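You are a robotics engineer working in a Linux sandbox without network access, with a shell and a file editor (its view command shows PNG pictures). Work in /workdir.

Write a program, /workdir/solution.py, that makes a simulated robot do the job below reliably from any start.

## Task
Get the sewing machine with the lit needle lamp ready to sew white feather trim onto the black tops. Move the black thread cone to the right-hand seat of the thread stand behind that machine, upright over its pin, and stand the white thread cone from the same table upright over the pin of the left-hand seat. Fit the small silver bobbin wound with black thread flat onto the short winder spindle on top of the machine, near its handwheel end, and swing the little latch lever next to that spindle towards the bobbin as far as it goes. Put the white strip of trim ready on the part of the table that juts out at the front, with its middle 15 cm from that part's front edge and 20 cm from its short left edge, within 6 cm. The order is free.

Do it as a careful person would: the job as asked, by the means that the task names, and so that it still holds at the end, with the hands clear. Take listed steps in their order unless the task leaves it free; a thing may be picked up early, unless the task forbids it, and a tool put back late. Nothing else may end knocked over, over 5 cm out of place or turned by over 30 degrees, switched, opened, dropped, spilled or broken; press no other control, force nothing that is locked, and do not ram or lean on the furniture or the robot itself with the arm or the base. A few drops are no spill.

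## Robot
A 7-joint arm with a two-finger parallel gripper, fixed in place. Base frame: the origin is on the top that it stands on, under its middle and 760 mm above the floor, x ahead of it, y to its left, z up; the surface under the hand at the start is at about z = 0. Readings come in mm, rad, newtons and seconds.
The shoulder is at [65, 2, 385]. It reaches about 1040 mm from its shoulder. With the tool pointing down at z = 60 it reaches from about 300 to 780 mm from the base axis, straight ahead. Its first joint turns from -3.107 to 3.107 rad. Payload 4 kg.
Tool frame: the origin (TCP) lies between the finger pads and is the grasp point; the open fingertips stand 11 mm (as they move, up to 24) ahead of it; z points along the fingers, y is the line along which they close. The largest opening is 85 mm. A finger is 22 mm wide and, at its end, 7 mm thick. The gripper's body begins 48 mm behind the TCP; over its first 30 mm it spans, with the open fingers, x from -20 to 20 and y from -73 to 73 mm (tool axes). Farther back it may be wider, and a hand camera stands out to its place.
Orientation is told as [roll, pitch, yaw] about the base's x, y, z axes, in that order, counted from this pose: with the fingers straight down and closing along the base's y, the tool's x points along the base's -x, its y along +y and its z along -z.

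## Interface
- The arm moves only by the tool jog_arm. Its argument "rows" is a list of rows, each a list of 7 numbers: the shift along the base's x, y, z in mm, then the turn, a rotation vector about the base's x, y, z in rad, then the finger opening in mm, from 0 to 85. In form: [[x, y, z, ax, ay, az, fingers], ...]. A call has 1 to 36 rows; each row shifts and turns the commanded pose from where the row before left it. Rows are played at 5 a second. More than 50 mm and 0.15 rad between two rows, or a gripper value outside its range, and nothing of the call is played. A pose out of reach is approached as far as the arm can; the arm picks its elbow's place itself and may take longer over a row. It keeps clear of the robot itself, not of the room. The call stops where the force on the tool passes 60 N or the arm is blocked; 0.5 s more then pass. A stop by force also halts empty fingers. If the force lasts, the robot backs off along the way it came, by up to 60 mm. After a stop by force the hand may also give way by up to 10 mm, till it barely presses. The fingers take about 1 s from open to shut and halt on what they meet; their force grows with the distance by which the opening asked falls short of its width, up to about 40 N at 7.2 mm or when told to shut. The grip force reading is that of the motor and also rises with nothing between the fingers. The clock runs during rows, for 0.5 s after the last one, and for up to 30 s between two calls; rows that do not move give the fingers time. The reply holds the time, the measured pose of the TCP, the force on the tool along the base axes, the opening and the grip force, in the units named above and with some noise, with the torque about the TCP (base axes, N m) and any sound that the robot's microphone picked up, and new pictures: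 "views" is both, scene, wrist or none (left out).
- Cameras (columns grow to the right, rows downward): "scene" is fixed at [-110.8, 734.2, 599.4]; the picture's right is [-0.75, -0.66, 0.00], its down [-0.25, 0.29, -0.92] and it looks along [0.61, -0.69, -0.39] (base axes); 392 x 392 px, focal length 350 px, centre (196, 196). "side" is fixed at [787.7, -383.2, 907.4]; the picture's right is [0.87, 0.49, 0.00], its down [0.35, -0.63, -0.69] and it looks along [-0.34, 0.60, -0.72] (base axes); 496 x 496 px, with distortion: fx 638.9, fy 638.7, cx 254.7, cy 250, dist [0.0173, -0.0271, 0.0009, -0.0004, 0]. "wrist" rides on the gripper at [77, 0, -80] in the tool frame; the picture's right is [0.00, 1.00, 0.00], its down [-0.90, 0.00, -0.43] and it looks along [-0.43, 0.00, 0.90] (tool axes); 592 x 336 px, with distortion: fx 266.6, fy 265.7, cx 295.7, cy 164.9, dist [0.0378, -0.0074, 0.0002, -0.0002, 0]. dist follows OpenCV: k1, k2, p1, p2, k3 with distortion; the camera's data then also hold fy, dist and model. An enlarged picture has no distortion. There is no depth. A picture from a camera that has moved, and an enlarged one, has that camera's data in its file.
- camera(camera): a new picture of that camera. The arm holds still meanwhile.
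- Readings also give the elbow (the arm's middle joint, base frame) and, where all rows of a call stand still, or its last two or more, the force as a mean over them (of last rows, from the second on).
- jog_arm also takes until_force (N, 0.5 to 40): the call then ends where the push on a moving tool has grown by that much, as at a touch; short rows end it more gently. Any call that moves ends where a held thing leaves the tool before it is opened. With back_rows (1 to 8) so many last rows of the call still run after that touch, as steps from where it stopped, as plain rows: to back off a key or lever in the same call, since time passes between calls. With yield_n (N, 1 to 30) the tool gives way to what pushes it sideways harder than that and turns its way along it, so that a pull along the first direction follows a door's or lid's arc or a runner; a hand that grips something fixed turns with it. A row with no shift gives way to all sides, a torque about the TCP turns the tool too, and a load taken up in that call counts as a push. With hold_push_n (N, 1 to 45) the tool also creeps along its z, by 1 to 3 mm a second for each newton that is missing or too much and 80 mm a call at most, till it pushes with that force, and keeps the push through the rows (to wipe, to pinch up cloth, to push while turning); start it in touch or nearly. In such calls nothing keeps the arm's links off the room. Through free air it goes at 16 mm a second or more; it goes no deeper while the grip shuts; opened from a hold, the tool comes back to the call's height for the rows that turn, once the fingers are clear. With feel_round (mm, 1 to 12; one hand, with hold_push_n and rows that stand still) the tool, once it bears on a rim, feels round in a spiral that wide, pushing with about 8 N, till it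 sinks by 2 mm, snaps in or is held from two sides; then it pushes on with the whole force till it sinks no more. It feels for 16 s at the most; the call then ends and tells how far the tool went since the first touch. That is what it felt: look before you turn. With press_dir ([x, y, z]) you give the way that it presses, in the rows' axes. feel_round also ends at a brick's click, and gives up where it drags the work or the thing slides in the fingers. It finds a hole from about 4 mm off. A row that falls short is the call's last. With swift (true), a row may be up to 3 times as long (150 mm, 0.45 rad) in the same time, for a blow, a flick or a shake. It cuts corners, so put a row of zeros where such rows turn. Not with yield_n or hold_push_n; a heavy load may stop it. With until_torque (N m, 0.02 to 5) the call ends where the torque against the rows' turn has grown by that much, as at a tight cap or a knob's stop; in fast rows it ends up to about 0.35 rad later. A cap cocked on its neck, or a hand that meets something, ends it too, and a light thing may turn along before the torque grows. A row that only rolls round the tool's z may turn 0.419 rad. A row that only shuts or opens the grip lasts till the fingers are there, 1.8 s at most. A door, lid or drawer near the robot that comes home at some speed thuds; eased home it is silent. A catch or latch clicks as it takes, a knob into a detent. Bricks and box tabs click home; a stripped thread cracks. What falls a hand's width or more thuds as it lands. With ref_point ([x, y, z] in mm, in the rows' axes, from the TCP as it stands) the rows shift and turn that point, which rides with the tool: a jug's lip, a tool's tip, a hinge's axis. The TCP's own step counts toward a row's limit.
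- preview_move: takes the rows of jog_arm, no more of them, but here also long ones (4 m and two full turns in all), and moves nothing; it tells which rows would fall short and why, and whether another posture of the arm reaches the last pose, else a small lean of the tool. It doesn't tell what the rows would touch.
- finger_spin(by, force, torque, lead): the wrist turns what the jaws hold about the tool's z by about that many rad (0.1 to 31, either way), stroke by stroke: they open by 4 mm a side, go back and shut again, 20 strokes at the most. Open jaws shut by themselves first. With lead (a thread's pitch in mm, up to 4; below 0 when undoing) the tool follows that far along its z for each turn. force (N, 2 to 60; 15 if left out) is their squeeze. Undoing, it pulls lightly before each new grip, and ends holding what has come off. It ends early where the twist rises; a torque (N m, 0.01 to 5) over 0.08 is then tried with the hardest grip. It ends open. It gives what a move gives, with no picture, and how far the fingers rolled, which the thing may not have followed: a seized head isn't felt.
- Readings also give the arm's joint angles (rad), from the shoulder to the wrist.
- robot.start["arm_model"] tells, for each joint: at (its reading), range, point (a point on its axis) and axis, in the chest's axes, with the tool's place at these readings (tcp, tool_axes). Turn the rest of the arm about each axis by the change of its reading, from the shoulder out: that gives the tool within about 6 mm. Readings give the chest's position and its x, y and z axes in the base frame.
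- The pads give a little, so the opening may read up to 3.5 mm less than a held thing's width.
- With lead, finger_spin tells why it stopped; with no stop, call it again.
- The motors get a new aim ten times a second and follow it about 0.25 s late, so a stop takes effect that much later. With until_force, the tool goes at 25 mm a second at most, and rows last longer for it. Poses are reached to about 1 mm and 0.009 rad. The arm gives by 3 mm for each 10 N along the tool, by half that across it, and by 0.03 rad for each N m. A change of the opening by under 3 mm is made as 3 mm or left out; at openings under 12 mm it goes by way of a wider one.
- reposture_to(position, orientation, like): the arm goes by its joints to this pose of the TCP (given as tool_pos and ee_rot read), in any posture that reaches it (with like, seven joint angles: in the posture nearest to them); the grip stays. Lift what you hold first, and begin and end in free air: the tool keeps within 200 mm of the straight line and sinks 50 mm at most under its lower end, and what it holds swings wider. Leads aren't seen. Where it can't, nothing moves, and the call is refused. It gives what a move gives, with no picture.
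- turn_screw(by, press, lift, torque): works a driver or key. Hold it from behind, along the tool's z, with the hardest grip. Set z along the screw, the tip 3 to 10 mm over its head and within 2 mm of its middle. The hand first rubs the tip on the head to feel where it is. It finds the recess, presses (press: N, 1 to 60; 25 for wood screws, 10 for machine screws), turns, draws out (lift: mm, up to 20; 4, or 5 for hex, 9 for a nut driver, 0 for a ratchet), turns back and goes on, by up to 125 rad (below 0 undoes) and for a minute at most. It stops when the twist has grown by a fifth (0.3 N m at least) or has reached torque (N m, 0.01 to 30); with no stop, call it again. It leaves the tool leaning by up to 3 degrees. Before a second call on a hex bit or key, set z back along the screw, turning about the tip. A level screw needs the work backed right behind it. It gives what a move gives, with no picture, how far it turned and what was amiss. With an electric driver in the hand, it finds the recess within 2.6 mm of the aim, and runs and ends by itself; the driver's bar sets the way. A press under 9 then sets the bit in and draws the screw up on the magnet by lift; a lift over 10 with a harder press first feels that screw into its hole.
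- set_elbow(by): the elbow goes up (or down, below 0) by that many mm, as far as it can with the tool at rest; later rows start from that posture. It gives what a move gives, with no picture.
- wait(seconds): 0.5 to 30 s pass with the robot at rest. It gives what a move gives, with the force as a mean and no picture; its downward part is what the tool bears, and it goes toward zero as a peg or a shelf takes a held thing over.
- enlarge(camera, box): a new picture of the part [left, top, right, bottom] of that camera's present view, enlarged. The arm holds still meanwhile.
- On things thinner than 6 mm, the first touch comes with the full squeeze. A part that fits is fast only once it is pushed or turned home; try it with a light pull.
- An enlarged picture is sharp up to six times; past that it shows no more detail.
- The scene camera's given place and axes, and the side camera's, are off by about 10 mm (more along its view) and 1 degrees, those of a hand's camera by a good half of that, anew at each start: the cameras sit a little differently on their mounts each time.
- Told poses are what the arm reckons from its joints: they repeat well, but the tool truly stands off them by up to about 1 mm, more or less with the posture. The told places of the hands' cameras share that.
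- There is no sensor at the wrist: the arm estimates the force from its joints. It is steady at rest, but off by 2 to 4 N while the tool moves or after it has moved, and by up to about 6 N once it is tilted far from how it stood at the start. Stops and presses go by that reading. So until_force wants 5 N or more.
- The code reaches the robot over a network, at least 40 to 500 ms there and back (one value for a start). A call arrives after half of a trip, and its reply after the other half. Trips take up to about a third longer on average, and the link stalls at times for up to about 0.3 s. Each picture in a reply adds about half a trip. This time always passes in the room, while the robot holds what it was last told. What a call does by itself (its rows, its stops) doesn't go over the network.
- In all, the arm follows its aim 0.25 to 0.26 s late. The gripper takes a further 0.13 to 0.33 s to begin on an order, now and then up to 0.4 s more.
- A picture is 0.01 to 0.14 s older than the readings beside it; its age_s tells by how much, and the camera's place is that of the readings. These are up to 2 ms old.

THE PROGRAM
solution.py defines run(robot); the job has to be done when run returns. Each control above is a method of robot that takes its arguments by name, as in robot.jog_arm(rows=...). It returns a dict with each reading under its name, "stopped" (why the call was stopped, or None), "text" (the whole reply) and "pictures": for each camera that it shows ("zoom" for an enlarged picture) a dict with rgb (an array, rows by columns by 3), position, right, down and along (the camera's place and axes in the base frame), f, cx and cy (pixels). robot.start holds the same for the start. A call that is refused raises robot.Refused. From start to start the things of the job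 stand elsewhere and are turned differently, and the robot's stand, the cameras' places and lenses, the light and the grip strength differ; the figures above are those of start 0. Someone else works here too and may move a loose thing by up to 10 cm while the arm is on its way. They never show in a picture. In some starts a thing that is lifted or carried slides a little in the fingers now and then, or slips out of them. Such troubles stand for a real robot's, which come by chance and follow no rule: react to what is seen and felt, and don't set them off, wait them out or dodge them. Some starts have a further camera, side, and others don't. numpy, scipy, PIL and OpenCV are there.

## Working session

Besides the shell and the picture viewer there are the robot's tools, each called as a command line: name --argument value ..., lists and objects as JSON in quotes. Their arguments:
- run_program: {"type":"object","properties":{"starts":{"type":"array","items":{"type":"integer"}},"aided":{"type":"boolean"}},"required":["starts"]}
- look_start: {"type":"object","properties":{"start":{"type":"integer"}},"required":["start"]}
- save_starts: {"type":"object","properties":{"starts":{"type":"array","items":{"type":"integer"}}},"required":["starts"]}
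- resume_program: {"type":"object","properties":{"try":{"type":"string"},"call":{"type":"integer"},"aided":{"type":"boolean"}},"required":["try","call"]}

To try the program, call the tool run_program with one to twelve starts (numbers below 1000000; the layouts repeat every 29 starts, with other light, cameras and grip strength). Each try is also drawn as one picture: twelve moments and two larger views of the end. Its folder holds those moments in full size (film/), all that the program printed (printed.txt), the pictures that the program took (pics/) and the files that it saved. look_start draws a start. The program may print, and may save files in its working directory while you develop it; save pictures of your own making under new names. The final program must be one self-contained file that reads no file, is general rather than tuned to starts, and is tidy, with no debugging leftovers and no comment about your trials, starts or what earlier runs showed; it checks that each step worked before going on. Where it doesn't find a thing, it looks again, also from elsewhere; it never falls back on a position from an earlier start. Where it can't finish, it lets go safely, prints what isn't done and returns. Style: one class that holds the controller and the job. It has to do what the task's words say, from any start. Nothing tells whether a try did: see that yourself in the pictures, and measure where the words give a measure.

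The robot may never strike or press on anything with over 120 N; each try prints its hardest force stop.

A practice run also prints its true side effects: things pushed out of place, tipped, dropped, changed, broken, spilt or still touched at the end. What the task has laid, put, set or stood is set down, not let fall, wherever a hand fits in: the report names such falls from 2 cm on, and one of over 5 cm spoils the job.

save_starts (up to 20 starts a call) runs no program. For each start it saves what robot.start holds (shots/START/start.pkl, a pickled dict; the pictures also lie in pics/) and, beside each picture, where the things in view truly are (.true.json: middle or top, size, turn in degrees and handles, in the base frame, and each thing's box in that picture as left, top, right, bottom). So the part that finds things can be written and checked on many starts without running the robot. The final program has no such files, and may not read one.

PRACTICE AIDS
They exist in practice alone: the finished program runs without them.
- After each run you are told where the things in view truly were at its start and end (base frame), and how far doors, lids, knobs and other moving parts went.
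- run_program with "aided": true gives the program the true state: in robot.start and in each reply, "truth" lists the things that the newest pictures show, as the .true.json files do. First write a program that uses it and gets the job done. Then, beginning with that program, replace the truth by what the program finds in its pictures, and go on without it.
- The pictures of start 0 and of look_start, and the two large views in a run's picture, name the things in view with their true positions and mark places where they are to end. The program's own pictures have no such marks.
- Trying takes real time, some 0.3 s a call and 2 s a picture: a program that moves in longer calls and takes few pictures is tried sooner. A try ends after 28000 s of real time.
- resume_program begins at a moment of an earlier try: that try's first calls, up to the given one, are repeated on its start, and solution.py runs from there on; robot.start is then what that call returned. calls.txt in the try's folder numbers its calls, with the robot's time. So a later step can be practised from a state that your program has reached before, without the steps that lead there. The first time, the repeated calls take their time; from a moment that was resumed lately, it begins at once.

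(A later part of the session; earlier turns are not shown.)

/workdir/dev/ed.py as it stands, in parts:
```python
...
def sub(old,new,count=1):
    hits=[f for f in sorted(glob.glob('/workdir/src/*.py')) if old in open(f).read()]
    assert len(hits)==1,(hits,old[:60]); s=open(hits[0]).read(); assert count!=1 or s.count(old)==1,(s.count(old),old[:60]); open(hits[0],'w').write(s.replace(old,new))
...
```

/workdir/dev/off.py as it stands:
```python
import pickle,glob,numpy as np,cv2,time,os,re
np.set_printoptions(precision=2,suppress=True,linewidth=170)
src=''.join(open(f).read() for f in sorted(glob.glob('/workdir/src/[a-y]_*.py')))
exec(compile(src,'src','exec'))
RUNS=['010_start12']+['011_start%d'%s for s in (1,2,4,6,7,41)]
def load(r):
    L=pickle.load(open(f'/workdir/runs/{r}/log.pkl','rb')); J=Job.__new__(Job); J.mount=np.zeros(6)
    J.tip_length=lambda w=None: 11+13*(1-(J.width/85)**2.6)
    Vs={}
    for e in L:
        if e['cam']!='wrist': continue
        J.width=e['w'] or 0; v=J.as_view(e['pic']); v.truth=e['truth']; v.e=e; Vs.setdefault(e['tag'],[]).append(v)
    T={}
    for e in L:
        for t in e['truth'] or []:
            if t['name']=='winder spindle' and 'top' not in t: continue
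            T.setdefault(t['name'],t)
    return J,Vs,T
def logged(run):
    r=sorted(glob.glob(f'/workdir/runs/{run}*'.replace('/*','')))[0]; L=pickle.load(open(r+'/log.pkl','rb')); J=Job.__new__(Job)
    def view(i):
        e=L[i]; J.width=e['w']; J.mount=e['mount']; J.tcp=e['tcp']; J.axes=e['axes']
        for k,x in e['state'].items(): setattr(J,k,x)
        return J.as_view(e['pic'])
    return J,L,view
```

```bash
cd /workdir; sed -n 761,1116p solution.py
```

```text
        self.move(place + UP * CONE_CLEARANCE, self.facing - 180)
        self.move(place + UP * CONE_CLEARANCE, lean=max(lean - LYING_CONE_TILT, -86))
        if not self.touch(place + UP * CONE_HEIGHT / 2, step=4):
            raise RuntimeError("its foot did not come down on the table")
        self.release(WIDE_OPEN)
        self.jog(self.tcp - self.axes[:, 2] * 60, step=15)
        self.move(self.tcp + UP * 120)
        self.move(place + UP * TRAVEL_HEIGHT, lean=0)

    def is_seated(self, tube, side):
        offset = tube - UP * TUBE_HEIGHT - self.seats[side]
        return np.linalg.norm(offset[:2]) < 14 and abs(offset[2]) < 8

    def measure_seat(self, side):
        """Looks at an empty seat with the hand held as it is for setting a cone down."""
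        seat = self.seats[side]
        views = [self.look_from(seat + UP * 180 - self.back * 80 + self.left * shift, self.facing, 20)
                 for shift in (-45, 45)]
        if any(self.is_seated(cone.tube, side) for cone in self.cones_in(views)):
            raise RuntimeError(f"the {side} seat is not free")
        seat = self.seat_in(views, seat)
        if seat is not None:
            self.seats[side] = seat
        self.seats_seen_free.add(side)

    def pick_cone(self, tube):
        """Grips an upright cone; gives the place of its foot."""
        foot = tube - UP * TUBE_HEIGHT
        self.move(foot + UP * CONE_CLEARANCE, self.facing, CONE_LEAN)
        view = self.look()
        if not any(level_distance(self.on_level(view, seen.pixel, tube[2]), tube) < 7 for seen in self.tubes_in(view)):
            raise RuntimeError("the cone is no longer where it was")
        if self.touch(foot + UP * CONE_GRIP_HEIGHT, force=8, step=5):
            raise RuntimeError("the fingers met something on the way down")
        self.grasp(45, 64)
        return foot

    def hang(self):
        """How far the held cone's foot is below the TCP: as it slides, the fingers close in on its taper."""
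        return CONE_GRIP_HEIGHT + max(self.held - self.width, 0) / CONE_TAPER

    def seat_cone(self, colour, side):
        if colour in self.last_seen and self.is_seated(self.last_seen[colour], side):
            self.seats_seen_free.add(side)
        if side not in self.seats_seen_free:
            self.measure_seat(side)
        tube = self.find_cone(colour)
        if self.is_seated(tube, side):
            return True
        foot, seat = self.pick_cone(tube), self.seats[side]
        clear = SEAT_PIN_HEIGHT + 25
        self.move(foot * FLAT + UP * (seat[2] + clear + CONE_GRIP_HEIGHT), step=30)
        if foot[2] > CONE_HEIGHT:
            self.move(self.tcp - self.back * POLE_DETOUR)
        for spot in (seat - self.back * POLE_DETOUR, seat):
            self.move(spot + UP * (clear + self.hang()))
        for miss in (0, -9 * self.back, 9 * self.back, 9 * self.left, -9 * self.left):
            self.move(seat + miss + UP * (SEAT_PIN_HEIGHT + 12 + self.hang()))
            if self.touch(seat + miss + UP * (self.hang() - 15), step=4) and self.tcp[2] - self.hang() < seat[2] + 9:
                break
            self.move(self.tcp * FLAT + UP * (seat[2] + clear + self.hang()))
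        else:
            self.move(self.tcp - self.back * POLE_DETOUR)
            raise RuntimeError("it does not go over the pin")
        self.release(CONE_OPENING - 4)
        self.last_seen[colour] = seat + UP * TUBE_HEIGHT
        self.move(self.tcp * FLAT + UP * (seat[2] + CONE_CLEARANCE), step=25)
        tube = self.look_at_cone(self.last_seen[colour], colour)
        return tube is not None and self.is_seated(tube, side)

    # ------------------------------------------------------------------ the bobbin and its latch

    def look_for_bobbin(self, guess):
        """What an enlarged picture shows at guess: a flat bobbin, a bobbin on its edge, both or neither."""
        view = self.look_closely(guess, 30)
        return self.bobbin_in(view, guess, 12), self.bobbin_edge_in(view, guess)

    def find_bobbin(self):
        """The bobbin as seen from straight above: its place, and the way of its axle if it stands on its edge."""
        self.opening = WIDE_OPEN
        for spot in self.table_spots(self.last_seen.get("bobbin")):
            guesses = [guess for view in self.look_down_on(spot, shifts=(0,))
                       for guess in self.dark_spots_in(view, BOBBIN_HEIGHT)[:5] if any(self.look_for_bobbin(guess))]
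            for guess in guesses:
                self.look_down_on(guess, shifts=(0,))
                flat, on_edge = self.look_for_bobbin(guess)
                if flat or on_edge:
                    self.last_seen["bobbin"] = guess
                    return on_edge or (flat.top, None)
        raise RuntimeError("it is not to be seen")

    def find_flat_bobbin(self):
        """The middle of the bobbin's top face, once it lies flat where the hand can stand upright over it."""
        for _ in range(3):
            spot, axle = self.find_bobbin()
            if axle is not None:
                self.lay_bobbin_out(spot, yaw_of(axle), 50)
            elif not self.is_open(spot, -65):
                self.lay_bobbin_out(spot, self.facing, 0)
            else:
                return spot
        raise RuntimeError("it does not lie flat on the open table")

    def grip_bobbin(self, underside):
        """Lowers the fingers to both sides of the bobbin and grips it by its rim."""
        height = BOBBIN_GRIP_HEIGHT + (self.lean - BOBBIN_LEAN) / 10
        low = self.tips_at(underside + UP * height, self.yaw, self.lean)
        for _ in range(2):
            if self.touch(low, force=8, step=4) and self.tcp[2] > low[2] + 3:
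                raise RuntimeError("the fingers met something on the way down")
        self.grasp(17, 24)

    def pick_bobbin(self, top, yaw):
        """Picks the flat bobbin up after two closer looks; gives the middle of its underside in the tool's axes."""
        self.opening = BOBBIN_OPENING
        for clearance in (50, 9):
            self.travel(self.tips_at(top + UP * clearance, yaw, BOBBIN_LEAN), yaw, BOBBIN_LEAN)
            bobbin = self.bobbin_in(self.look_closely(top, 24), top, 12)
            if not bobbin:
                raise RuntimeError("it is no longer where it was")
            self.last_seen["bobbin"] = top = bobbin.top
        self.move(self.tips_at(top + UP * 7, yaw, BOBBIN_LEAN))
        self.grip_bobbin(top - UP * BOBBIN_HEIGHT)
        grip = self.axes.T @ (top - UP * BOBBIN_HEIGHT - self.tcp)
        self.move(self.tcp + UP * 25, step=10)
        return self.bobbin_in_hand(grip)

    def pick_bobbin_off_table(self):
        grip = self.pick_bobbin(self.find_flat_bobbin(), self.facing)
        self.move(self.on_table(290, 200, self.tcp[2]), step=25)
        return grip

    def pick_bobbin_off_machine(self):
        """Picks up a bobbin that has dropped flat on the machine's top, if there is one, keeping clear of the latch."""
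        self.opening = WIDE_OPEN
        views = []
        for aside in (6, 30):
            self.travel(self.viewpoint(self.winder, self.facing, 16, 200, 15, aside), self.facing, 16)
            views.append(self.look_closely(self.winder, 70))
        rings = self.sweep_for_rings(views, self.winder, 100, 0.5, self.winder[2] + np.arange(-15.0, 12.0),
                                     (BOBBIN_HOLE_RADIUS, BOBBIN_RADIUS), 2)
        top = next((ring for score, ring in rings if score > 0.5 and level_distance(ring, self.winder) > 10), None)
        if top is None:
            return None
        end, way = self.find_latch()
        obstacles = [self.winder, *(end - way * along for along in np.linspace(0, LATCH_LENGTH, 7))]

        def clearance(yaw):
            return min(level_distance(top + heading(yaw + side) * BOBBIN_OPENING / 2, obstacle)
                       for side in (-90, 90) for obstacle in obstacles)

        yaws = sorted(self.facing + np.arange(-120.0, 50.0, 15.0), key=clearance, reverse=True)
        yaw, _ = self.first_in_reach([top + UP * 70], [(yaw, BOBBIN_LEAN) for yaw in yaws])
        return self.pick_bobbin(top, yaw)

    def lay_bobbin_out(self, spot, yaw, tilt):
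        """Takes the bobbin from spot, tilts it by so much and lays it down on the open middle of the table."""
        place = self.on_table(290, 140)
        yaw = self.facing + wrapped(yaw - self.facing, 180)
        yaw, lean = self.first_in_reach([spot, spot + UP * 150], itertools.product((yaw, yaw - 180), (STEEP_LEAN, 12)))
        self.opening = BOBBIN_OPENING
        self.travel(spot - attitude(yaw, lean)[:, 2] * 170, yaw, lean)
        self.grip_bobbin(spot * FLAT + heading(yaw) * 4)
        self.last_seen["bobbin"] = place
        self.move(self.tcp + UP * 10, step=10)
        self.move(self.tips_at(place + UP * 22, yaw, lean), step=20)
        self.move(self.tips_at(place + UP * 22, self.facing, lean - tilt), self.facing, lean - tilt)
        self.touch(self.tcp - UP * 22, step=2)
        self.release(BOBBIN_OPENING)
        self.move(self.tcp + UP * 40)

    def bobbin_in_hand(self, grip):
        """Looks at the held bobbin; gives the middle of its underside in the tool's axes."""
        guess = self.tcp + self.axes @ grip + UP * BOBBIN_HEIGHT
        bobbin = self.bobbin_in(self.look_closely(guess, 16), guess, 7)
        return self.axes.T @ (bobbin.by_size - UP * BOBBIN_HEIGHT - self.tcp) if bobbin else grip

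    def bobbin_is_fitted(self):
        """Whether a bobbin's flange shows flat round the spindle and at the right height, with its thread below it."""
        yaw, lean = self.facing, BOBBIN_LEAN + 4
        top = self.winder + UP * BOBBIN_HEIGHT
        self.travel(self.viewpoint(top, yaw, lean, 160), yaw, lean)
        view = self.look_closely(top, 24)
        centre, radius, share = self.fit_circle(view, top, BOBBIN_RADIUS, 3, contrast=0.01)
        band = centre - heading(yaw + np.arange(-40.0, 41.0, 5.0)) * radius - UP * np.arange(3.0, 7.0)[:, None, None]
        return (share > 0.7 and level_distance(centre, top) < 2.5 and abs(radius - BOBBIN_RADIUS) < 0.5
                and np.median(self.sample(view, band)[0]) < 0.33 * np.median(view.grey))

    def sight_spindle(self, home, felt):
        """Looks past the held bobbin at the winder, and corrects home: the TCP's place with the bobbin fitted.

        Till the height of home has been felt, the bobbin's size tells how far it is from the camera.
        """
        self.move(home + UP * (SPINDLE_HEIGHT + 20), step=25)
        top = self.winder + UP * BOBBIN_HEIGHT + self.tcp - home
        view = self.look_closely((top + self.winder) / 2, 28)
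        bobbin = self.bobbin_in(view, top, 7)
        winder, _, share = self.fit_circle(view, self.winder, WINDER_RADIUS, 4, outward=-1, contrast=0.1)
        if not bobbin or share < 0.5:
            return home
        return self.tcp + winder + UP * BOBBIN_HEIGHT - (bobbin.top if felt else bobbin.by_size)

    def feel_for_spindle(self, home):
        """Lowers the held bobbin onto the spindle, on which the TCP should get down to about home.

        Each place where it lands on the spindle's tip is ruled out, and the likeliest place left is tried next.
        """
        offsets = self.grid(np.zeros(3), 6, 0.2)
        odds = (2 + (offsets @ self.back) ** 2 + (offsets @ self.left / 0.6) ** 2) ** -3
        home = self.sight_spindle(home, felt=False)
        for _ in range(25):
            aim = home + offsets[np.unravel_index(cv2.GaussianBlur(odds, (0, 0), 2.5).argmax(), odds.shape)]
            self.jog(aim + UP * (SPINDLE_HEIGHT + 4))
            # Every move ends a little off by chance, so only half of the last one's miss is made up for.
            self.touch((aim + self.tcp) / 2 * FLAT + UP * (aim[2] - 6), step=1.0)
            if self.tcp[2] < home[2] + SPINDLE_HEIGHT / 2:
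                return
            landed = self.tcp - UP * SPINDLE_HEIGHT
            home = self.sight_spindle(home * FLAT + landed * UP, felt=True)
            odds[np.linalg.norm(home + offsets - landed, axis=2) < BOBBIN_PLAY] *= 0.2
        raise RuntimeError("it does not go onto the spindle")

    def fit_bobbin(self):
        grip = None
        if "bobbin" in self.last_seen and self.last_seen["bobbin"][2] > self.winder[2] / 2:
            if self.bobbin_is_fitted():
                return True
            grip = self.pick_bobbin_off_machine()
        if grip is None:
            grip = self.pick_bobbin_off_table()
        self.move(self.tcp * FLAT + UP * (self.winder[2] + 70), self.facing, step=25)
        self.last_seen["bobbin"] = self.winder
        self.feel_for_spindle(self.winder - self.axes @ grip)
        self.release(2 * BOBBIN_RADIUS + 7)
        self.move(self.tcp + UP * 50)
        return self.bobbin_is_fitted()

    def find_latch(self):
        self.opening = WIDE_OPEN
        for turn, lean in ((-200, -11), (-135, -14), (-250, -14)):
            yaw = yaw_of(self.winder) + turn
            position = self.viewpoint(self.winder, yaw, lean, 200, 25.5 + lean)
            if self.in_reach(position, yaw, lean):
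                self.travel(position, yaw, lean)
                latch = self.latch_in(self.look_closely(self.winder, 55))
                if latch:
                    return latch
        raise RuntimeError("it is not to be seen")

    def swing_latch(self):
        end, way = self.find_latch()
        if self.latch_at_rest is None:
            self.latch_at_rest = yaw_of(way)
        push = np.cross(UP, way) * np.sign(np.cross(UP, way) @ (self.winder - end))
        yaw, lean = yaw_of(push) + 3, BOBBIN_LEAN
        start = (end - way * 7 - push * 22) * FLAT + UP * (self.winder[2] + 28)
        self.fingers(0)
        self.travel(start + UP * 45, yaw, lean)
        if self.touch(start, force=8):
            raise RuntimeError("the fingers met something beside the latch")
        stopped = self.touch(start + push * 40 - way * 5, force=self.latch_force, step=1.5)
        self.latch_force = min(self.latch_force + 8, 40)
        self.jog(start)
        self.move(start + UP * 50)
        return stopped and abs(wrapped(yaw_of(self.find_latch()[1]) - self.latch_at_rest)) > 16

    # ------------------------------------------------------------------ the trim

    def find_trim(self):
        self.opening = WIDE_OPEN
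        for spot in self.table_spots(self.last_seen.get("trim", self.on_table(400, 150))):
            strips = [strip for strip in map(self.trim_in, self.look_down_on(spot, shifts=(-40, 40))) if strip]
            if strips:
                strip = max(strips, key=lambda strip: strip.length)
                self.last_seen["trim"] = strip.middle
                return strip
        raise RuntimeError("it is not to be seen")

    def press_on_trim(self, strip):
        """Sets both fingertips lightly on the strip, apart along it; gives the strip as last seen."""
        square = self.facing - 45 + wrapped(strip.yaw + 90 - self.facing + 45, 180)
        yaw, lean = self.first_in_reach([strip.spot + UP * 40], [(square + turn, lean) for turn in (0, 180, 25, -25)
                                                                 for lean in (10, 16, 22, 28, 34)])
        higher, lower = (self.look_from(strip.spot + UP * height, yaw, lean) for height in (170, 110))
        seen = self.trim_in(lower) or self.trim_in(higher)
        if not seen or level_distance(seen.spot, strip.spot) > 40:
            raise RuntimeError("it is no longer where it was")
        self.fingers(TRIM_OPENING)
        low = seen.spot - self.axes @ [FINGER_WIDTH / 2, 0, self.tip_length()]
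        self.move(low + UP * 15)
        if not self.touch(low - UP * 8, step=2):
            raise RuntimeError("the fingers did not come down on it")
        return seen

    def lay_trim(self):
        """Slides the trim over the table to its place, and turns it to lie along the front edge."""
        goal, halfway = self.on_table(*TRIM_PLACE), self.on_table(TRIM_PLACE[0] + 100, TRIM_PLACE[1])
        strip = self.find_trim()
        if level_distance(strip.middle, goal) < TRIM_TOLERANCE:
            return True
        strip = self.press_on_trim(strip)
        grip = self.axes.T @ (strip.middle - self.tcp)
        stages = [(goal, self.facing)]
        if (halfway - strip.middle) @ self.left > 100:
            stages[:0] = [(strip.middle + self.left * 60 - self.back * 20, self.yaw), (halfway, self.yaw)]
        for spot, yaw in stages:
            self.jog((spot - attitude(yaw, self.lean) @ grip) * FLAT + self.tcp * UP, yaw, step=12,
                     hold_push_n=TRIM_PUSH, press_dir=[0, 0, -1])
        self.last_seen["trim"] = goal
        self.move(self.tcp + UP * 60)
        return level_distance(self.find_trim().middle, goal) < TRIM_TOLERANCE

    # ------------------------------------------------------------------ the whole job

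    def clear_hand(self):
        """Takes what the hand still holds back the way it came and sets it down; opens the hand and lifts it away."""
        if self.held is not None:
            self.held = None
            for pose in self.trail[:0:-1]:
                self.jog(*pose, step=25)
            self.touch(self.trail[0][0] - UP * 15)
        self.yaw, self.lean = self.angles[0], -self.angles[1]
        self.fingers(min(self.width + 12, WIDE_OPEN))
        self.jog(self.tcp + UP * 80, step=25)
        self.fingers(WIDE_OPEN)

    def attempt(self, name, step, tries=5):
        """Runs a step until it reports success; each new try begins with an empty hand and a fresh look."""
        for _ in range(tries):
            try:
                if abs(self.joints[2]) > 0.9 or abs(self.joints[4]) > 1.6:
                    self.take_posture()
                if step():
                    return True
                print(f"{name}: not yet as it should be")
            except (RuntimeError, ValueError, IndexError, cv2.error, self.robot.Refused) as trouble:
                print(f"{name}: {trouble}")
                self.clear_hand()
        return False

    def run(self):
        self.take_posture()
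        for name, step in (("the table", self.find_table), ("the winder", self.find_winder),
                           ("the table's corner", self.find_table), ("the thread stand", self.find_seats)):
            if not self.attempt(f"finding {name}", step, 2):
                print(f"Nothing is done: {name} was not found.")
                return
        steps = (("the black cone", lambda: self.seat_cone("black", "right")),
                 ("the white cone", lambda: self.seat_cone("white", "left")),
                 ("the bobbin", self.fit_bobbin), ("the latch", self.swing_latch), ("the trim", self.lay_trim))
        undone = [name for name, step in steps if not self.attempt(name, step)]
        print("Not done: " + ", ".join(undone) + "." if undone else "The machine is ready.")


def run(robot):
    Job(robot).run()
```

```bash
cd /workdir; cat dev/land3.py; cd dev; python land3.py 2>&1 | tail -70
```

```text
from off import *
import sys
back=np.array([1,-1,0])/2**.5; left=np.array([1,1,0])/2**.5; B=np.array([back,left,UP])
E1=[];E2=[];EX=[];HV=[];LD=[]
for d in sorted(sum([glob.glob(f'/workdir/runs/{a}*') for a in sys.argv[1:]],[])):
    run=d.split('/')[-1]; J,L,view=logged(run); T=open(d+'/log.txt').read().splitlines()
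    P=lambda l: np.array(eval(re.search(r'\[[^\]]*\]',l).group()))
    touch=[P(l) for l in T if 'feel_for_spindle touch' in l]; hover=[P(l) for l in T if 'fit_bobbin feel_for_spindle' in l]
    idx=[i for i,e in enumerate(L) if e['tag']=='sight_spindle']; fin=touch[-1]
    out=[]
    for k,i in enumerate(idx):
        v=view(i); top=J.winder+UP*BOBBIN_HEIGHT+J.tcp-(fin*UP+J.tcp*FLAT)
        b=J.bobbin_in(v,top,7); w,r,share=J.fit_circle(v,J.winder,WINDER_RADIUS,4,outward=-1,contrast=0.1)
        if not b or share<.5: out.append(f'none {bool(b)} {share:.2f}'); continue
        h1=J.tcp+w+UP*BOBBIN_HEIGHT-b.by_size; h2=J.tcp+w+UP*BOBBIN_HEIGHT-b.top
        e1,e2=B@(h1-fin),B@(h2-fin)
        if k==0: E1.append(e1); E2.append(e2); EX.append(B@(touch[0]-h1)); HV.append(B@(hover[0]-h1))
        LD.append((*(B@(touch[k]-h2))[:2],k==len(idx)-1))
        out.append('size(%.1f %.1f z%.1f) felt(%.1f %.1f) hov(%.1f %.1f) land(%.1f %.1f)'%(*e1,*e2[:2],*(B@(hover[k]-fin))[:2],*(B@(touch[k]-fin))[:2]))
    print(run[-3:],'\n    '.join(out))
for n,a in (('size',E1),('felt',E2),('hover-aim',HV),('land-aim',EX)): a=np.array(a); print(n,a.mean(0),a.std(0))
/workdir/dev/land3.py:21: RuntimeWarning: Mean of empty slice.
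  for n,a in (('size',E1),('felt',E2),('hover-aim',HV),('land-aim',EX)): a=np.array(a); print(n,a.mean(0),a.std(0))
numpy/_core/_methods.py:144: RuntimeWarning: invalid value encountered in scalar divide
  ret = ret.dtype.type(ret / rcount)
numpy/_core/_methods.py:222: RuntimeWarning: Degrees of freedom <= 0 for slice
  ret = _var(a, axis=axis, dtype=dtype, out=out, ddof=ddof,
numpy/_core/_methods.py:180: RuntimeWarning: invalid value encountered in divide
  arrmean = um.true_divide(arrmean, div, out=arrmean,
numpy/_core/_methods.py:214: RuntimeWarning: invalid value encountered in scalar divide
  ret = ret.dtype.type(ret / rcount)
size nan nan
felt nan nan
hover-aim nan nan
land-aim nan nan
```

```bash
cd /workdir; python - <<'E'
import re
for l in open('runs/056_start138/printed.txt'):
    v=re.findall(r"'now': (-?[\d.]+)",l)
    if len(v)==3:
        v=list(map(float,v)); print(l[:32], v, 'touch %.1f lift %.1f'%(v[1]-v[0],v[2]-v[1]))
E
cat dev/land.py; cat dev/dbg.py | head -80
```

```text
0 z 11.8 [-0.7, 1.1, 2.1] {'name [0.0, 6.9, 6.9] touch 6.9 lift 0.0
0 z 11.6 [-1.3, 0.0, 0.6] {'name [6.9, 1.8, 1.8] touch -5.1 lift 0.0
0 z 11.9 [-1.0, 1.3, -0.4] {'nam [1.8, 13.0, 13.0] touch 11.2 lift 0.0
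0 z 11.8 [-1.0, 0.6, 1.3] {'name [13.0, 9.9, 9.9] touch -3.1 lift 0.0
1 z 11.8 [-1.7, 0.6, 0.3] {'name [9.9, -4.6, -4.6] touch -14.5 lift 0.0
1 z 11.6 [0.3, 0.0, -0.6] {'name [-4.6, -2.5, -2.5] touch 2.1 lift 0.0
1 z 11.6 [0.5, -0.1, 1.5] {'name [-2.5, -1.1, -1.1] touch 1.4 lift 0.0
1 z 11.7 [-1.1, -0.1, 1.5] {'nam [-1.1, -5.5, -5.5] touch -4.4 lift 0.0
2 z 11.6 [0.1, 0.2, 0.1] {'name' [-5.5, -12.5, -12.5] touch -7.0 lift 0.0
2 z 11.6 [-1.0, 0.5, 2.2] {'name [-12.6, -6.6, -6.6] touch 6.0 lift 0.0
2 z 11.6 [0.0, 1.9, 1.2] {'name' [-6.6, -11.5, -11.6] touch -4.9 lift -0.1
2 z 11.6 [-0.5, 1.5, 0.9] {'name [-11.6, -11.5, -11.5] touch 0.1 lift 0.0
3 z 11.6 [0.0, 0.2, -1.0] {'name [-11.5, -17.1, -17.1] touch -5.6 lift 0.0
3 z 11.4 [-2.2, 0.6, 0.5] {'name [-17.1, -17.1, -17.1] touch 0.0 lift 0.0
3 z 11.5 [-0.4, 0.1, 0.7] {'name [-17.1, -20.4, -20.4] touch -3.3 lift 0.0
3 z 11.6 [-1.1, 0.4, 0.9] {'name [-20.4, -20.4, -20.4] touch 0.0 lift 0.0
import sys,re,glob,numpy as np
back=np.array([1,-1,0])/2**.5; left=np.array([1,1,0])/2**.5
for f in sorted(sum([glob.glob(f'/workdir/runs/{a}*/log.txt') for a in sys.argv[1:]],[])):
    L=open(f).read().splitlines(); P=[];G=[]
    for l in L:
        if 'feel_for_spindle touch' in l: P.append(eval(re.search(r'\[[^\]]*\]',l).group()))
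        if '= bobbin_in_hand' in l: G.append(eval(l.split('bobbin_in_hand')[1]))
    if P:
        P=np.array(P); d=P[-1]-P[0]
        print(f.split('/')[-2],len(P)-1,'back %.1f left %.1f dz %.1f'%(d@back,d@left,d[2]),G[-2:])


# ---- development wrapper
import pickle, sys, traceback
class Dbg(Job):
    def __init__(s,robot):
        s.log=[]; s.lines=[]; s.truth=None; s.clock=0; s.ctx=''
        super().__init__(robot)
    def say(s,*a):
        s.lines.append(f'{s.clock:6.1f} '+' '.join(str(np.round(x,1)) if isinstance(x,(np.ndarray,float)) else str(x) for x in a))
    def read(s,reply):
        s.clock=reply.get('clock',0); s.reply=reply
        st=reply.get('stopped'); who=[f.name for f in traceback.extract_stack()[:-1] if f.name not in('jog','read','<module>','run','attempt','wrapped_')][-2:]
        tr=[(t['name'][:6],t['centre'],t.get('tilt')) for t in reply.get('truth') or [] if t['name'] in('thread cone','bobbin','feather trim') and np.linalg.norm(np.subtract(t['centre'],reply['tool_pos']))<140]
        s.say('  .',*who,reply['tool_pos'],'w',reply['gripper_width'],(st or '')[:70],reply.get('heard') or '',('F',np.round(reply['ft_force']).tolist()) if np.linalg.norm(reply['ft_force'])>7 else '',tr or '','q',' '.join('%.1f'%x for x in reply['joint angles']))
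        super().read(reply)
    def as_view(s,p):
        v=super().as_view(p); who=[f.name for f in traceback.extract_stack()[:-1] if f.name not in('look','look_from','<module>','run','attempt','wrapped_','look_closely','guesses')][-1]
        s.log.append(dict(tag=who,pic=dict(p),w=s.width,mount=s.mount.copy(),tcp=s.tcp,axes=s.axes,clock=s.clock,state={k:getattr(s,k,None) for k in('corner','back','left','facing','winder')}))
        s.say('PIC',len(s.log)-1,who); v.index=len(s.log)-1; return v
def _wrap(name):
    def wrapped_(s,*a,**k):
        r=getattr(Job,name)(s,*a,**k)
        def f(x):
            if isinstance(x,(list,tuple)): return [f(y) for y in x]
            if isinstance(x,SimpleNamespace): return {k:f(v) for k,v in vars(x).items()} if not hasattr(x,'rgb') else x.index
            return np.round(x,2).tolist() if isinstance(x,(np.ndarray,float)) else x
        s.say('=',name,f(r)); return r
    setattr(Dbg,name,wrapped_)
for _n in [n for n in vars(Job) if n.endswith('_in') and n not in('tubes_in',) or n in('sweep_for_rings','adjust_mount','bobbin_is_fitted','bobbin_in_hand')]: _wrap(_n)
def run(robot):
    J=Dbg(robot); t=__import__('time').process_time()
    try: J.run()
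    finally:
        J.say('mount',J.mount[:3],np.degrees(J.mount[3:]),'winder',J.winder,'seats',{k:np.round(v,1).tolist() for k,v in J.seats.items()})
        open('log.txt','w').write('\n'.join(J.lines)+'\n'); pickle.dump(J.log,open('log.pkl','wb'))
        print(J.lines[-1],'cpu',round(__import__('time').process_time()-t))
```

```bash
cd /workdir/dev; python land3.py 053 054 2>&1 | tail -70; cat mk.sh; cat res.py; cat ed.py
```

```text
125 size(0.6 -0.3 z-0.3) felt(0.2 -0.3) hov(-1.1 -0.5) land(0.0 0.0)
126 size(0.2 -0.6 z-0.2) felt(-0.0 -0.6) hov(0.0 0.3) land(0.0 0.0)
127 size(-0.3 0.6 z-0.6) felt(-0.9 0.6) hov(-0.4 0.2) land(0.0 0.0)
128 size(-1.0 -0.7 z0.5) felt(-0.5 -0.7) hov(-1.3 -0.9) land(-1.3 -0.7)
    size(-0.9 -0.8 z0.4) felt(-0.4 -0.8) hov(0.0 -0.6) land(0.0 0.0)
129 size(0.3 0.3 z-1.0) felt(-0.9 0.4) hov(-0.1 -0.0) land(0.0 0.0)
130 size(0.4 0.2 z-0.6) felt(-0.2 0.2) hov(-0.1 -0.1) land(0.0 0.0)
131 size(-0.6 -0.1 z-0.8) felt(-1.4 -0.2) hov(-0.3 -0.3) land(0.0 0.0)
132 size(-0.5 -0.5 z-1.8) felt(-2.5 -0.6) hov(-0.1 -0.6) land(0.0 0.0)
133 size(0.1 -0.5 z-0.7) felt(-0.6 -0.4) hov(-0.2 -0.2) land(0.0 0.0)
134 size(0.3 -0.1 z-1.2) felt(-0.8 -0.1) hov(-0.0 -0.3) land(0.0 0.0)
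135 size(-0.4 -0.5 z-0.8) felt(-1.2 -0.5) hov(-0.0 -0.3) land(0.0 0.0)
136 size(1.3 0.5 z-1.4) felt(-0.2 0.6) hov(1.2 1.1) land(1.6 1.3)
    size(1.0 0.4 z-1.6) felt(-0.7 0.5) hov(-0.8 1.0) land(-0.4 1.0)
    size(1.4 0.4 z-1.6) felt(-0.4 0.5) hov(-0.2 0.4) land(-0.9 0.4)
    size(0.5 0.3 z-0.6) felt(-0.1 0.3) hov(0.2 0.1) land(0.0 0.0)
137 size(-0.2 -0.5 z0.0) felt(-0.2 -0.5) hov(-0.6 0.3) land(-0.6 0.7)
    size(-0.2 -0.6 z-0.3) felt(-0.5 -0.6) hov(-0.4 0.1) land(-0.5 0.4)
    size(-0.8 -0.5 z0.3) felt(-0.5 -0.5) hov(-0.1 0.5) land(-0.2 0.2)
    size(-0.2 -0.5 z-0.4) felt(-0.6 -0.5) hov(0.1 -0.2) land(0.0 0.0)
138 size(0.2 0.1 z-0.6) felt(-0.4 0.1) hov(0.1 -0.2) land(0.0 0.0)
139 size(0.9 -0.2 z-1.9) felt(-1.1 -0.2) hov(0.8 0.9) land(0.3 0.7)
    size(0.3 -0.0 z-1.1) felt(-0.8 -0.0) hov(-1.6 0.9) land(-1.3 0.8)
    size(0.6 -0.4 z-2.2) felt(-1.7 -0.4) hov(-1.4 -0.1) land(-1.3 0.3)
    size(0.4 -0.3 z-1.9) felt(-1.5 -0.3) hov(-1.4 -0.3) land(-1.1 0.1)
    size(0.7 -0.3 z-1.5) felt(-0.9 -0.3) hov(-1.3 -0.3) land(-1.0 -0.1)
    size(1.3 -0.7 z-1.7) felt(-0.5 -0.6) hov(0.1 0.0) land(0.0 0.0)
140 size(-0.5 -0.7 z0.5) felt(-0.0 -0.6) hov(-0.5 -0.6) land(-0.8 -0.6)
    size(-0.4 -0.5 z0.0) felt(-0.4 -0.5) hov(-0.6 0.0) land(-0.4 0.2)
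    size(-0.5 -0.7 z0.2) felt(-0.4 -0.7) hov(0.2 -0.1) land(0.0 0.0)
141 size(-0.2 -0.3 z-1.0) felt(-1.3 -0.3) hov(0.3 0.3) land(0.7 0.1)
    size(-0.5 -0.5 z-0.1) felt(-0.6 -0.5) hov(-0.7 -0.1) land(0.0 0.0)
142 size(-0.9 -0.3 z0.4) felt(-0.4 -0.4) hov(-1.0 -0.3) land(-0.8 0.1)
    size(-1.0 -0.2 z0.5) felt(-0.5 -0.3) hov(0.0 0.1) land(0.0 0.0)
143 size(0.2 -0.2 z-0.3) felt(-0.1 -0.2) hov(-0.1 0.6) land(0.0 0.0)
144 size(0.7 0.4 z-0.1) felt(0.6 0.4) hov(1.1 0.3) land(0.8 0.6)
    size(0.8 -0.4 z-0.9) felt(-0.2 -0.4) hov(-0.1 0.2) land(0.2 0.2)
    size(1.7 -0.0 z-1.1) felt(0.4 -0.0) hov(-0.1 -0.6) land(0.0 0.0)
145 size(-0.2 -0.3 z0.6) felt(0.5 -0.3) hov(0.0 -0.7) land(-0.6 -0.3)
    size(0.2 -0.3 z0.1) felt(0.3 -0.3) hov(-0.3 -0.0) land(0.0 0.0)
146 size(-0.1 -0.4 z-0.5) felt(-0.6 -0.4) hov(0.1 -0.4) land(0.0 0.0)
147 size(-1.0 -0.0 z0.7) felt(-0.3 -0.0) hov(-1.3 0.2) land(-1.4 0.6)
    size(-0.7 -0.3 z0.4) felt(-0.3 -0.3) hov(-0.6 -0.2) land(-1.0 -0.1)
    size(0.3 -0.1 z-0.6) felt(-0.3 -0.1) hov(-1.0 0.1) land(-1.2 -0.1)
    size(-0.6 -0.2 z0.2) felt(-0.4 -0.1) hov(0.5 -0.2) land(0.0 0.0)
148 size(0.5 -0.5 z-1.1) felt(-0.6 -0.4) hov(-0.4 -0.4) land(0.0 0.0)
size [-0.01 -0.19 -0.5 ] [0.59 0.36 0.71]
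felt [-0.54 -0.19 -0.  ] [0.65 0.37 0.  ]
hover-aim [-0.16  0.12 15.63] [0.46 0.43 0.35]
land-aim [-0.07  0.3   5.1 ] [0.39 0.39 5.19]
cd /workdir; cat src/[a-z]_*.py > solution.py; [ "$1" = d ] && cat dev/dbg.py >> solution.py; python -m py_compile solution.py && wc -l solution.py
# dev: state restore for resumed runs
def restore(J,run,i=-1):
    L=pickle.load(open(f'/workdir/runs/{run}/log.pkl','rb')); e=L[i]
    for k,x in e['state'].items(): setattr(J,k,x)
    J.mount=e['mount']
class R:
    def __init__(s,r): s.r=r; s.start=r.camera(camera='wrist'); s.start={**r.start,**s.start}
    def __getattr__(s,k): return getattr(s.r,k)
def finish(J):
    open('log.txt','w').write('\n'.join(J.lines)+'\n'); pickle.dump(J.log,open('log.pkl','wb'))
import glob
def sub(old,new,count=1):
    hits=[f for f in sorted(glob.glob('/workdir/src/*.py')) if old in open(f).read()]
    assert len(hits)==1,(hits,old[:60]); s=open(hits[0]).read(); assert count!=1 or s.count(old)==1,(s.count(old),old[:60]); open(hits[0],'w').write(s.replace(old,new))
def fn(name,new):
    """replace method `name` (up to the next def / section line) by new text"""
    import re
    for f in sorted(glob.glob('/workdir/src/*.py')):
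        s=open(f).read(); m=re.search(r'(    @staticmethod\n)?    def '+name+r'\(',s)
        if m:
            n=re.search(r'\n    (def |@|# ---)',s[m.end():]); end=m.end()+n.start()+1 if n else len(s)
            open(f,'w').write(s[:m.start()]+(new.strip('\n')+'\n\n' if new.strip() else '')+s[end:]); return
    raise KeyError(name)
```

```bash
cd /workdir/dev; python - <<'E'
from ed import *
sub('''        Till the height of home has been felt, the bobbin's size tells how far it is from the camera.
''','''        The bobbin's size tells how far it is from the camera; so does the height of home, once that has been felt.
''')
sub('''(bobbin.top if felt else bobbin.by_size)''','''((bobbin.top + bobbin.by_size) / 2 if felt else bobbin.by_size)''')
sub('''UP * (aim[2] - 6), step=1.0)''','''UP * (aim[2] - 6), force=5, step=0.6)''')
E
cd ..; sh dev/mk.sh; diff solution.py dev/bak/solution_055.py; awk 'length>120' solution.py; md5sum solution.py; cp solution.py dev/bak/solution_057.py; cp -r src dev/bak/src_057
```

```text
1116 solution.py
952c952
<         The bobbin's size tells how far it is from the camera; so does the height of home, once that has been felt.
---
>         Till the height of home has been felt, the bobbin's size tells how far it is from the camera.
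961c961
<         return self.tcp + winder + UP * BOBBIN_HEIGHT - ((bobbin.top + bobbin.by_size) / 2 if felt else bobbin.by_size)
---
>         return self.tcp + winder + UP * BOBBIN_HEIGHT - (bobbin.top if felt else bobbin.by_size)
975c975
<             self.touch((aim + self.tcp) / 2 * FLAT + UP * (aim[2] - 6), force=5, step=0.6)
---
>             self.touch((aim + self.tcp) / 2 * FLAT + UP * (aim[2] - 6), step=1.0)
74db2ff41f58c74c323260b78739eacc  solution.py
```

run_program --starts '[161,162,163,164,165,166,167,168,169,170,171,172]'

```text
start 161: the program ran to its end; ended at 269 s after 164 calls; force stops 0; side effects: none; picture: runs/057_start161/film.png
truly, at the start (base frame, mm): thread cone middle [725.0, 32.0, 318.0], turned -135.0 degrees; thread stand second seat top [583.0, -67.0, 260.0], turned -135.0 degrees; thread cone middle [386.0, 280.0, 58.0], turned -23.0 degrees; thread stand first seat top [725.0, 32.0, 260.0], turned -135.0 degrees; bobbin middle [443.0, 361.0, 5.0], turned 3.0 degrees; winder spindle top [647.0, 272.0, 226.0], turned -135.0 degrees; bobbin winder latch middle [629.0, 248.0, 233.0], turned to 0.0 degrees (shut 0.0, open 26.0); feather trim middle [212.0, 141.0, 1.0], its own corners [[114.0, 222.0, 1.0], [296.0, 46.0, 2.0], [315.0, 70.0, 1.0], [137.0, 241.0, 1.0]], 100% lying open; sewing table front strip top [134.0, 120.0, 0.0], turned -135.0 degrees
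truly, at the end (base frame, mm): thread cone middle [584.0, -68.0, 318.0], turned -135.0 degrees; thread stand second seat top [583.0, -67.0, 260.0], turned -135.0 degrees; thread cone middle [725.0, 31.0, 318.0], turned -27.0 degrees; thread stand first seat top [725.0, 32.0, 260.0], turned -135.0 degrees; bobbin middle [647.0, 272.0, 231.0], turned 3.0 degrees; winder spindle top [647.0, 272.0, 226.0], turned -135.0 degrees; bobbin winder latch middle [635.0, 251.0, 233.0], turned to 26.0 degrees (shut 0.0, open 26.0); feather trim middle [457.0, 413.0, 1.0], its own corners [[373.0, 318.0, 1.0], [556.0, 492.0, 1.0], [533.0, 512.0, 1.0], [355.0, 342.0, 1.0]], 100% lying open; sewing table front strip top [134.0, 120.0, 0.0], turned -135.0 degrees; sew button middle [606.0, 321.0, 176.0], slid to -0.0 (shut 0.0, open 3.0); needle lamp button middle [585.0, 300.0, 176.0], slid to -0.0 (shut 0.0, open 3.0); power switch middle [561.0, 277.0, 176.0], turned to 14.0 degrees (shut -14.0, open 14.0); winder spindle middle [647.0, 272.0, 225.0], turned to -0.0 degrees (shut 0.0, open 360.0); stitch length dial middle [582.0, 295.0, 98.0], turned to 0.0 degrees (shut -90.0, open 90.0); pre-tension knob middle [760.0, 462.0, 188.0], turned to 90.0 degrees (shut 0.0, open 180.0); handwheel middle [547.0, 172.0, 150.0], turned to 0.0 degrees (shut 0.0, open 360.0)
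truly, parts that move: bobbin winder latch turns from 0 (shut) to 26 (open) degrees: 0 at the start, 0 to 26 on the way, 26 at the end; power switch turns from -14 (shut) to 14 (open) degrees: 14 at the start, 14 to 14 on the way, 14 at the end; winder spindle turns from 0 (shut) to 360 (open) degrees: 0 at the start, 0 to 0.1 on the way, -0 at the end; needle lamp button slides from 0 (shut) to 3 (open) mm: -0 at the start, -0 to -0 on the way, -0 at the end; handwheel turns from 0 (shut) to 360 (open) degrees: 0 at the start, 0 to 0 on the way, 0 at the end; sew button slides from 0 (shut) to 3 (open) mm: -0 at the start, -0 to -0 on the way, -0 at the end; stitch length dial turns from -90 (shut) to 90 (open) degrees: 0 at the start, 0 to 0 on the way, 0 at the end; pre-tension knob turns from 0 (shut) to 180 (open) degrees: 90 at the start, 90 to 90 on the way, 90 at the end
the white cone: the cone is no longer where it was
The machine is ready.

start 162: the program ran to its end; ended at 253 s after 174 calls; force stops 0; side effects: none; picture: runs/057_start162/film.png
truly, at the start (base frame, mm): thread cone middle [725.0, 32.0, 318.0], turned -135.0 degrees; thread stand second seat top [583.0, -67.0, 260.0], turned -135.0 degrees; thread cone middle [286.0, 385.0, 58.0], turned -63.0 degrees; thread stand first seat top [725.0, 32.0, 260.0], turned -135.0 degrees; bobbin middle [374.0, 443.0, 5.0], turned -10.0 degrees; winder spindle top [647.0, 272.0, 226.0], turned -135.0 degrees; bobbin winder latch middle [629.0, 248.0, 233.0], turned to 0.0 degrees (shut 0.0, open 26.0); feather trim middle [212.0, 141.0, 1.0], its own corners [[114.0, 222.0, 1.0], [296.0, 46.0, 2.0], [315.0, 70.0, 1.0], [137.0, 241.0, 1.0]], 100% lying open; sewing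 table front strip top [134.0, 120.0, 0.0], turned -135.0 degrees; power switch middle [561.0, 277.0, 176.0], turned to 14.0 degrees (shut -14.0, open 14.0); winder spindle middle [647.0, 272.0, 225.0], turned to 0.0 degrees (shut 0.0, open 360.0); needle lamp button middle [585.0, 300.0, 176.0], slid to -0.0 (shut 0.0, open 3.0); handwheel middle [547.0, 172.0, 150.0], turned to 0.0 degrees (shut 0.0, open 360.0); sew button middle [606.0, 321.0, 176.0], slid to -0.0 (shut 0.0, open 3.0)
truly, at the end (base frame, mm): thread cone middle [585.0, -69.0, 318.0], turned -135.0 degrees; thread stand second seat top [583.0, -67.0, 260.0], turned -135.0 degrees; thread cone middle [726.0, 30.0, 318.0], turned -63.0 degrees; thread stand first seat top [725.0, 32.0, 260.0], turned -135.0 degrees; bobbin middle [647.0, 272.0, 231.0], turned -11.0 degrees; winder spindle top [647.0, 272.0, 226.0], turned -135.0 degrees; bobbin winder latch middle [635.0, 251.0, 233.0], turned to 26.0 degrees (shut 0.0, open 26.0); feather trim middle [457.0, 416.0, 1.0], its own corners [[373.0, 321.0, 1.0], [557.0, 493.0, 1.0], [535.0, 513.0, 1.0], [355.0, 345.0, 1.0]], 100% lying open; sewing table front strip top [134.0, 120.0, 0.0], turned -135.0 degrees; sew button middle [606.0, 321.0, 176.0], slid to -0.0 (shut 0.0, open 3.0); needle lamp button middle [585.0, 300.0, 176.0], slid to -0.0 (shut 0.0, open 3.0); power switch middle [561.0, 277.0, 176.0], turned to 14.0 degrees (shut -14.0, open 14.0); winder spindle middle [647.0, 272.0, 225.0], turned to 1.5 degrees (shut 0.0, open 360.0); stitch length dial middle [582.0, 295.0, 98.0], turned to 0.0 degrees (shut -90.0, open 90.0); pre-tension knob middle [760.0, 462.0, 188.0], turned to 90.0 degrees (shut 0.0, open 180.0); handwheel middle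 [547.0, 172.0, 150.0], turned to 0.0 degrees (shut 0.0, open 360.0)
truly, parts that move: bobbin winder latch turns from 0 (shut) to 26 (open) degrees: 0 at the start, 0 to 26 on the way, 26 at the end; power switch turns from -14 (shut) to 14 (open) degrees: 14 at the start, 14 to 14 on the way, 14 at the end; winder spindle turns from 0 (shut) to 360 (open) degrees: 0 at the start, 0 to 1.5 on the way, 1.5 at the end; needle lamp button slides from 0 (shut) to 3 (open) mm: -0 at the start, -0 to -0 on the way, -0 at the end; handwheel turns from 0 (shut) to 360 (open) degrees: 0 at the start, 0 to 0 on the way, 0 at the end; sew button slides from 0 (shut) to 3 (open) mm: -0 at the start, -0 to -0 on the way, -0 at the end; stitch length dial turns from -90 (shut) to 90 (open) degrees: 0 at the start, 0 to 0 on the way, 0 at the end; pre-tension knob turns from 0 (shut) to 180 (open) degrees: 90 at the start, 90 to 90 on the way, 90 at the end
the white cone: the cone is no longer where it was
The machine is ready.

start 163: the program ran to its end; ended at 277 s after 169 calls; force stops 0; side effects: none; picture: runs/057_start163/film.png
truly, at the start (base frame, mm): thread cone middle [760.0, 67.0, 318.0], turned -135.0 degrees; thread stand second seat top [619.0, -32.0, 260.0], turned -135.0 degrees; thread cone middle [344.0, 366.0, 58.0], turned 64.0 degrees; thread stand first seat top [760.0, 67.0, 260.0], turned -135.0 degrees; bobbin middle [429.0, 432.0, 5.0], turned -141.0 degrees; winder spindle top [682.0, 308.0, 226.0], turned -135.0 degrees; bobbin winder latch middle [664.0, 283.0, 233.0], turned to 0.0 degrees (shut 0.0, open 26.0); feather trim middle [247.0, 177.0, 1.0], its own corners [[149.0, 257.0, 1.0], [332.0, 82.0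, 2.0], [350.0, 106.0, 1.0], [172.0, 276.0, 1.0]], 100% lying open; sewing table front strip top [170.0, 156.0, 0.0], turned -135.0 degrees
truly, at the end (base frame, mm): thread cone middle [620.0, -34.0, 318.0], turned -135.0 degrees; thread stand second seat top [619.0, -32.0, 260.0], turned -135.0 degrees; thread cone middle [763.0, 65.0, 318.0], turned 64.0 degrees; bobbin middle [683.0, 308.0, 231.0], turned -145.0 degrees; winder spindle top [682.0, 308.0, 226.0], turned -135.0 degrees; bobbin winder latch middle [670.0, 286.0, 233.0], turned to 26.0 degrees (shut 0.0, open 26.0); feather trim middle [492.0, 450.0, 1.0], its own corners [[405.0, 359.0, 1.0], [594.0, 526.0, 1.0], [572.0, 546.0, 1.0], [388.0, 384.0, 1.0]], 100% lying open; sewing table front strip top [170.0, 156.0, 0.0], turned -135.0 degrees; power switch middle [596.0, 312.0, 176.0], turned to 14.0 degrees (shut -14.0, open 14.0); needle lamp button middle [621.0, 335.0, 176.0], slid to -0.0 (shut 0.0, open 3.0); sew button middle [641.0, 356.0, 176.0], slid to -0.0 (shut 0.0, open 3.0); winder spindle middle [682.0, 308.0, 225.0], turned to 1.8 degrees (shut 0.0, open 360.0); handwheel middle [582.0, 207.0, 150.0], turned to 0.0 degrees (shut 0.0, open 360.0); stitch length dial middle [617.0, 331.0, 98.0], turned to 0.0 degrees (shut -90.0, open 90.0); reverse lever middle [588.0, 332.0, 56.0], turned to -0.0 degrees (shut 0.0, open 24.0); pre-tension knob middle [796.0, 497.0, 188.0], turned to 90.0 degrees (shut 0.0, open 180.0)
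truly, parts that move: bobbin winder latch turns from 0 (shut) to 26 (open) degrees: 0 at the start, 0 to 26 on the way, 26 at the end; handwheel turns from 0 (shut) to 360 (open) degrees: 0 at the start, 0 to 0 on the way, 0 at the end; winder spindle turns from 0 (shut) to 360 (open) degrees: 0 at the start, 0 to 1.8 on the way, 1.8 at the end; needle lamp button slides from 0 (shut) to 3 (open) mm: -0 at the start, -0 to -0 on the way, -0 at the end; sew button slides from 0 (shut) to 3 (open) mm: -0 at the start, -0 to -0 on the way, -0 at the end; power switch turns from -14 (shut) to 14 (open) degrees: 14 at the start, 14 to 14 on the way, 14 at the end; stitch length dial turns from -90 (shut) to 90 (open) degrees: 0 at the start, 0 to 0 on the way, 0 at the end; pre-tension knob turns from 0 (shut) to 180 (open) degrees: 90 at the start, 90 to 90 on the way, 90 at the end
the bobbin: it is no longer where it was
The machine is ready.

start 164: the program ran to its end; ended at 225 s after 158 calls; force stops 0; side effects: none; picture: runs/057_start164/film.png
truly, at the start (base frame, mm): thread cone middle [725.0, 32.0, 318.0], turned -135.0 degrees; thread stand second seat top [583.0, -67.0, 260.0], turned -135.0 degrees; thread cone middle [370.0, 325.0, 58.0], turned 157.0 degrees; thread stand first seat top [725.0, 32.0, 260.0], turned -135.0 degrees; bobbin middle [482.0, 371.0, 5.0], turned -167.0 degrees; winder spindle top [647.0, 272.0, 226.0], turned -135.0 degrees; bobbin winder latch middle [629.0, 248.0, 233.0], turned to 0.0 degrees (shut 0.0, open 26.0); feather trim middle [212.0, 141.0, 1.0], its own corners [[114.0, 222.0, 1.0], [296.0, 46.0, 2.0], [315.0, 70.0, 1.0], [137.0, 241.0, 1.0]], 100% lying open; sewing table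 front strip top [134.0, 120.0, 0.0], turned -135.0 degrees; handwheel middle [547.0, 172.0, 150.0], turned to 0.0 degrees (shut 0.0, open 360.0); power switch middle [561.0, 277.0, 176.0], turned to 14.0 degrees (shut -14.0, open 14.0)
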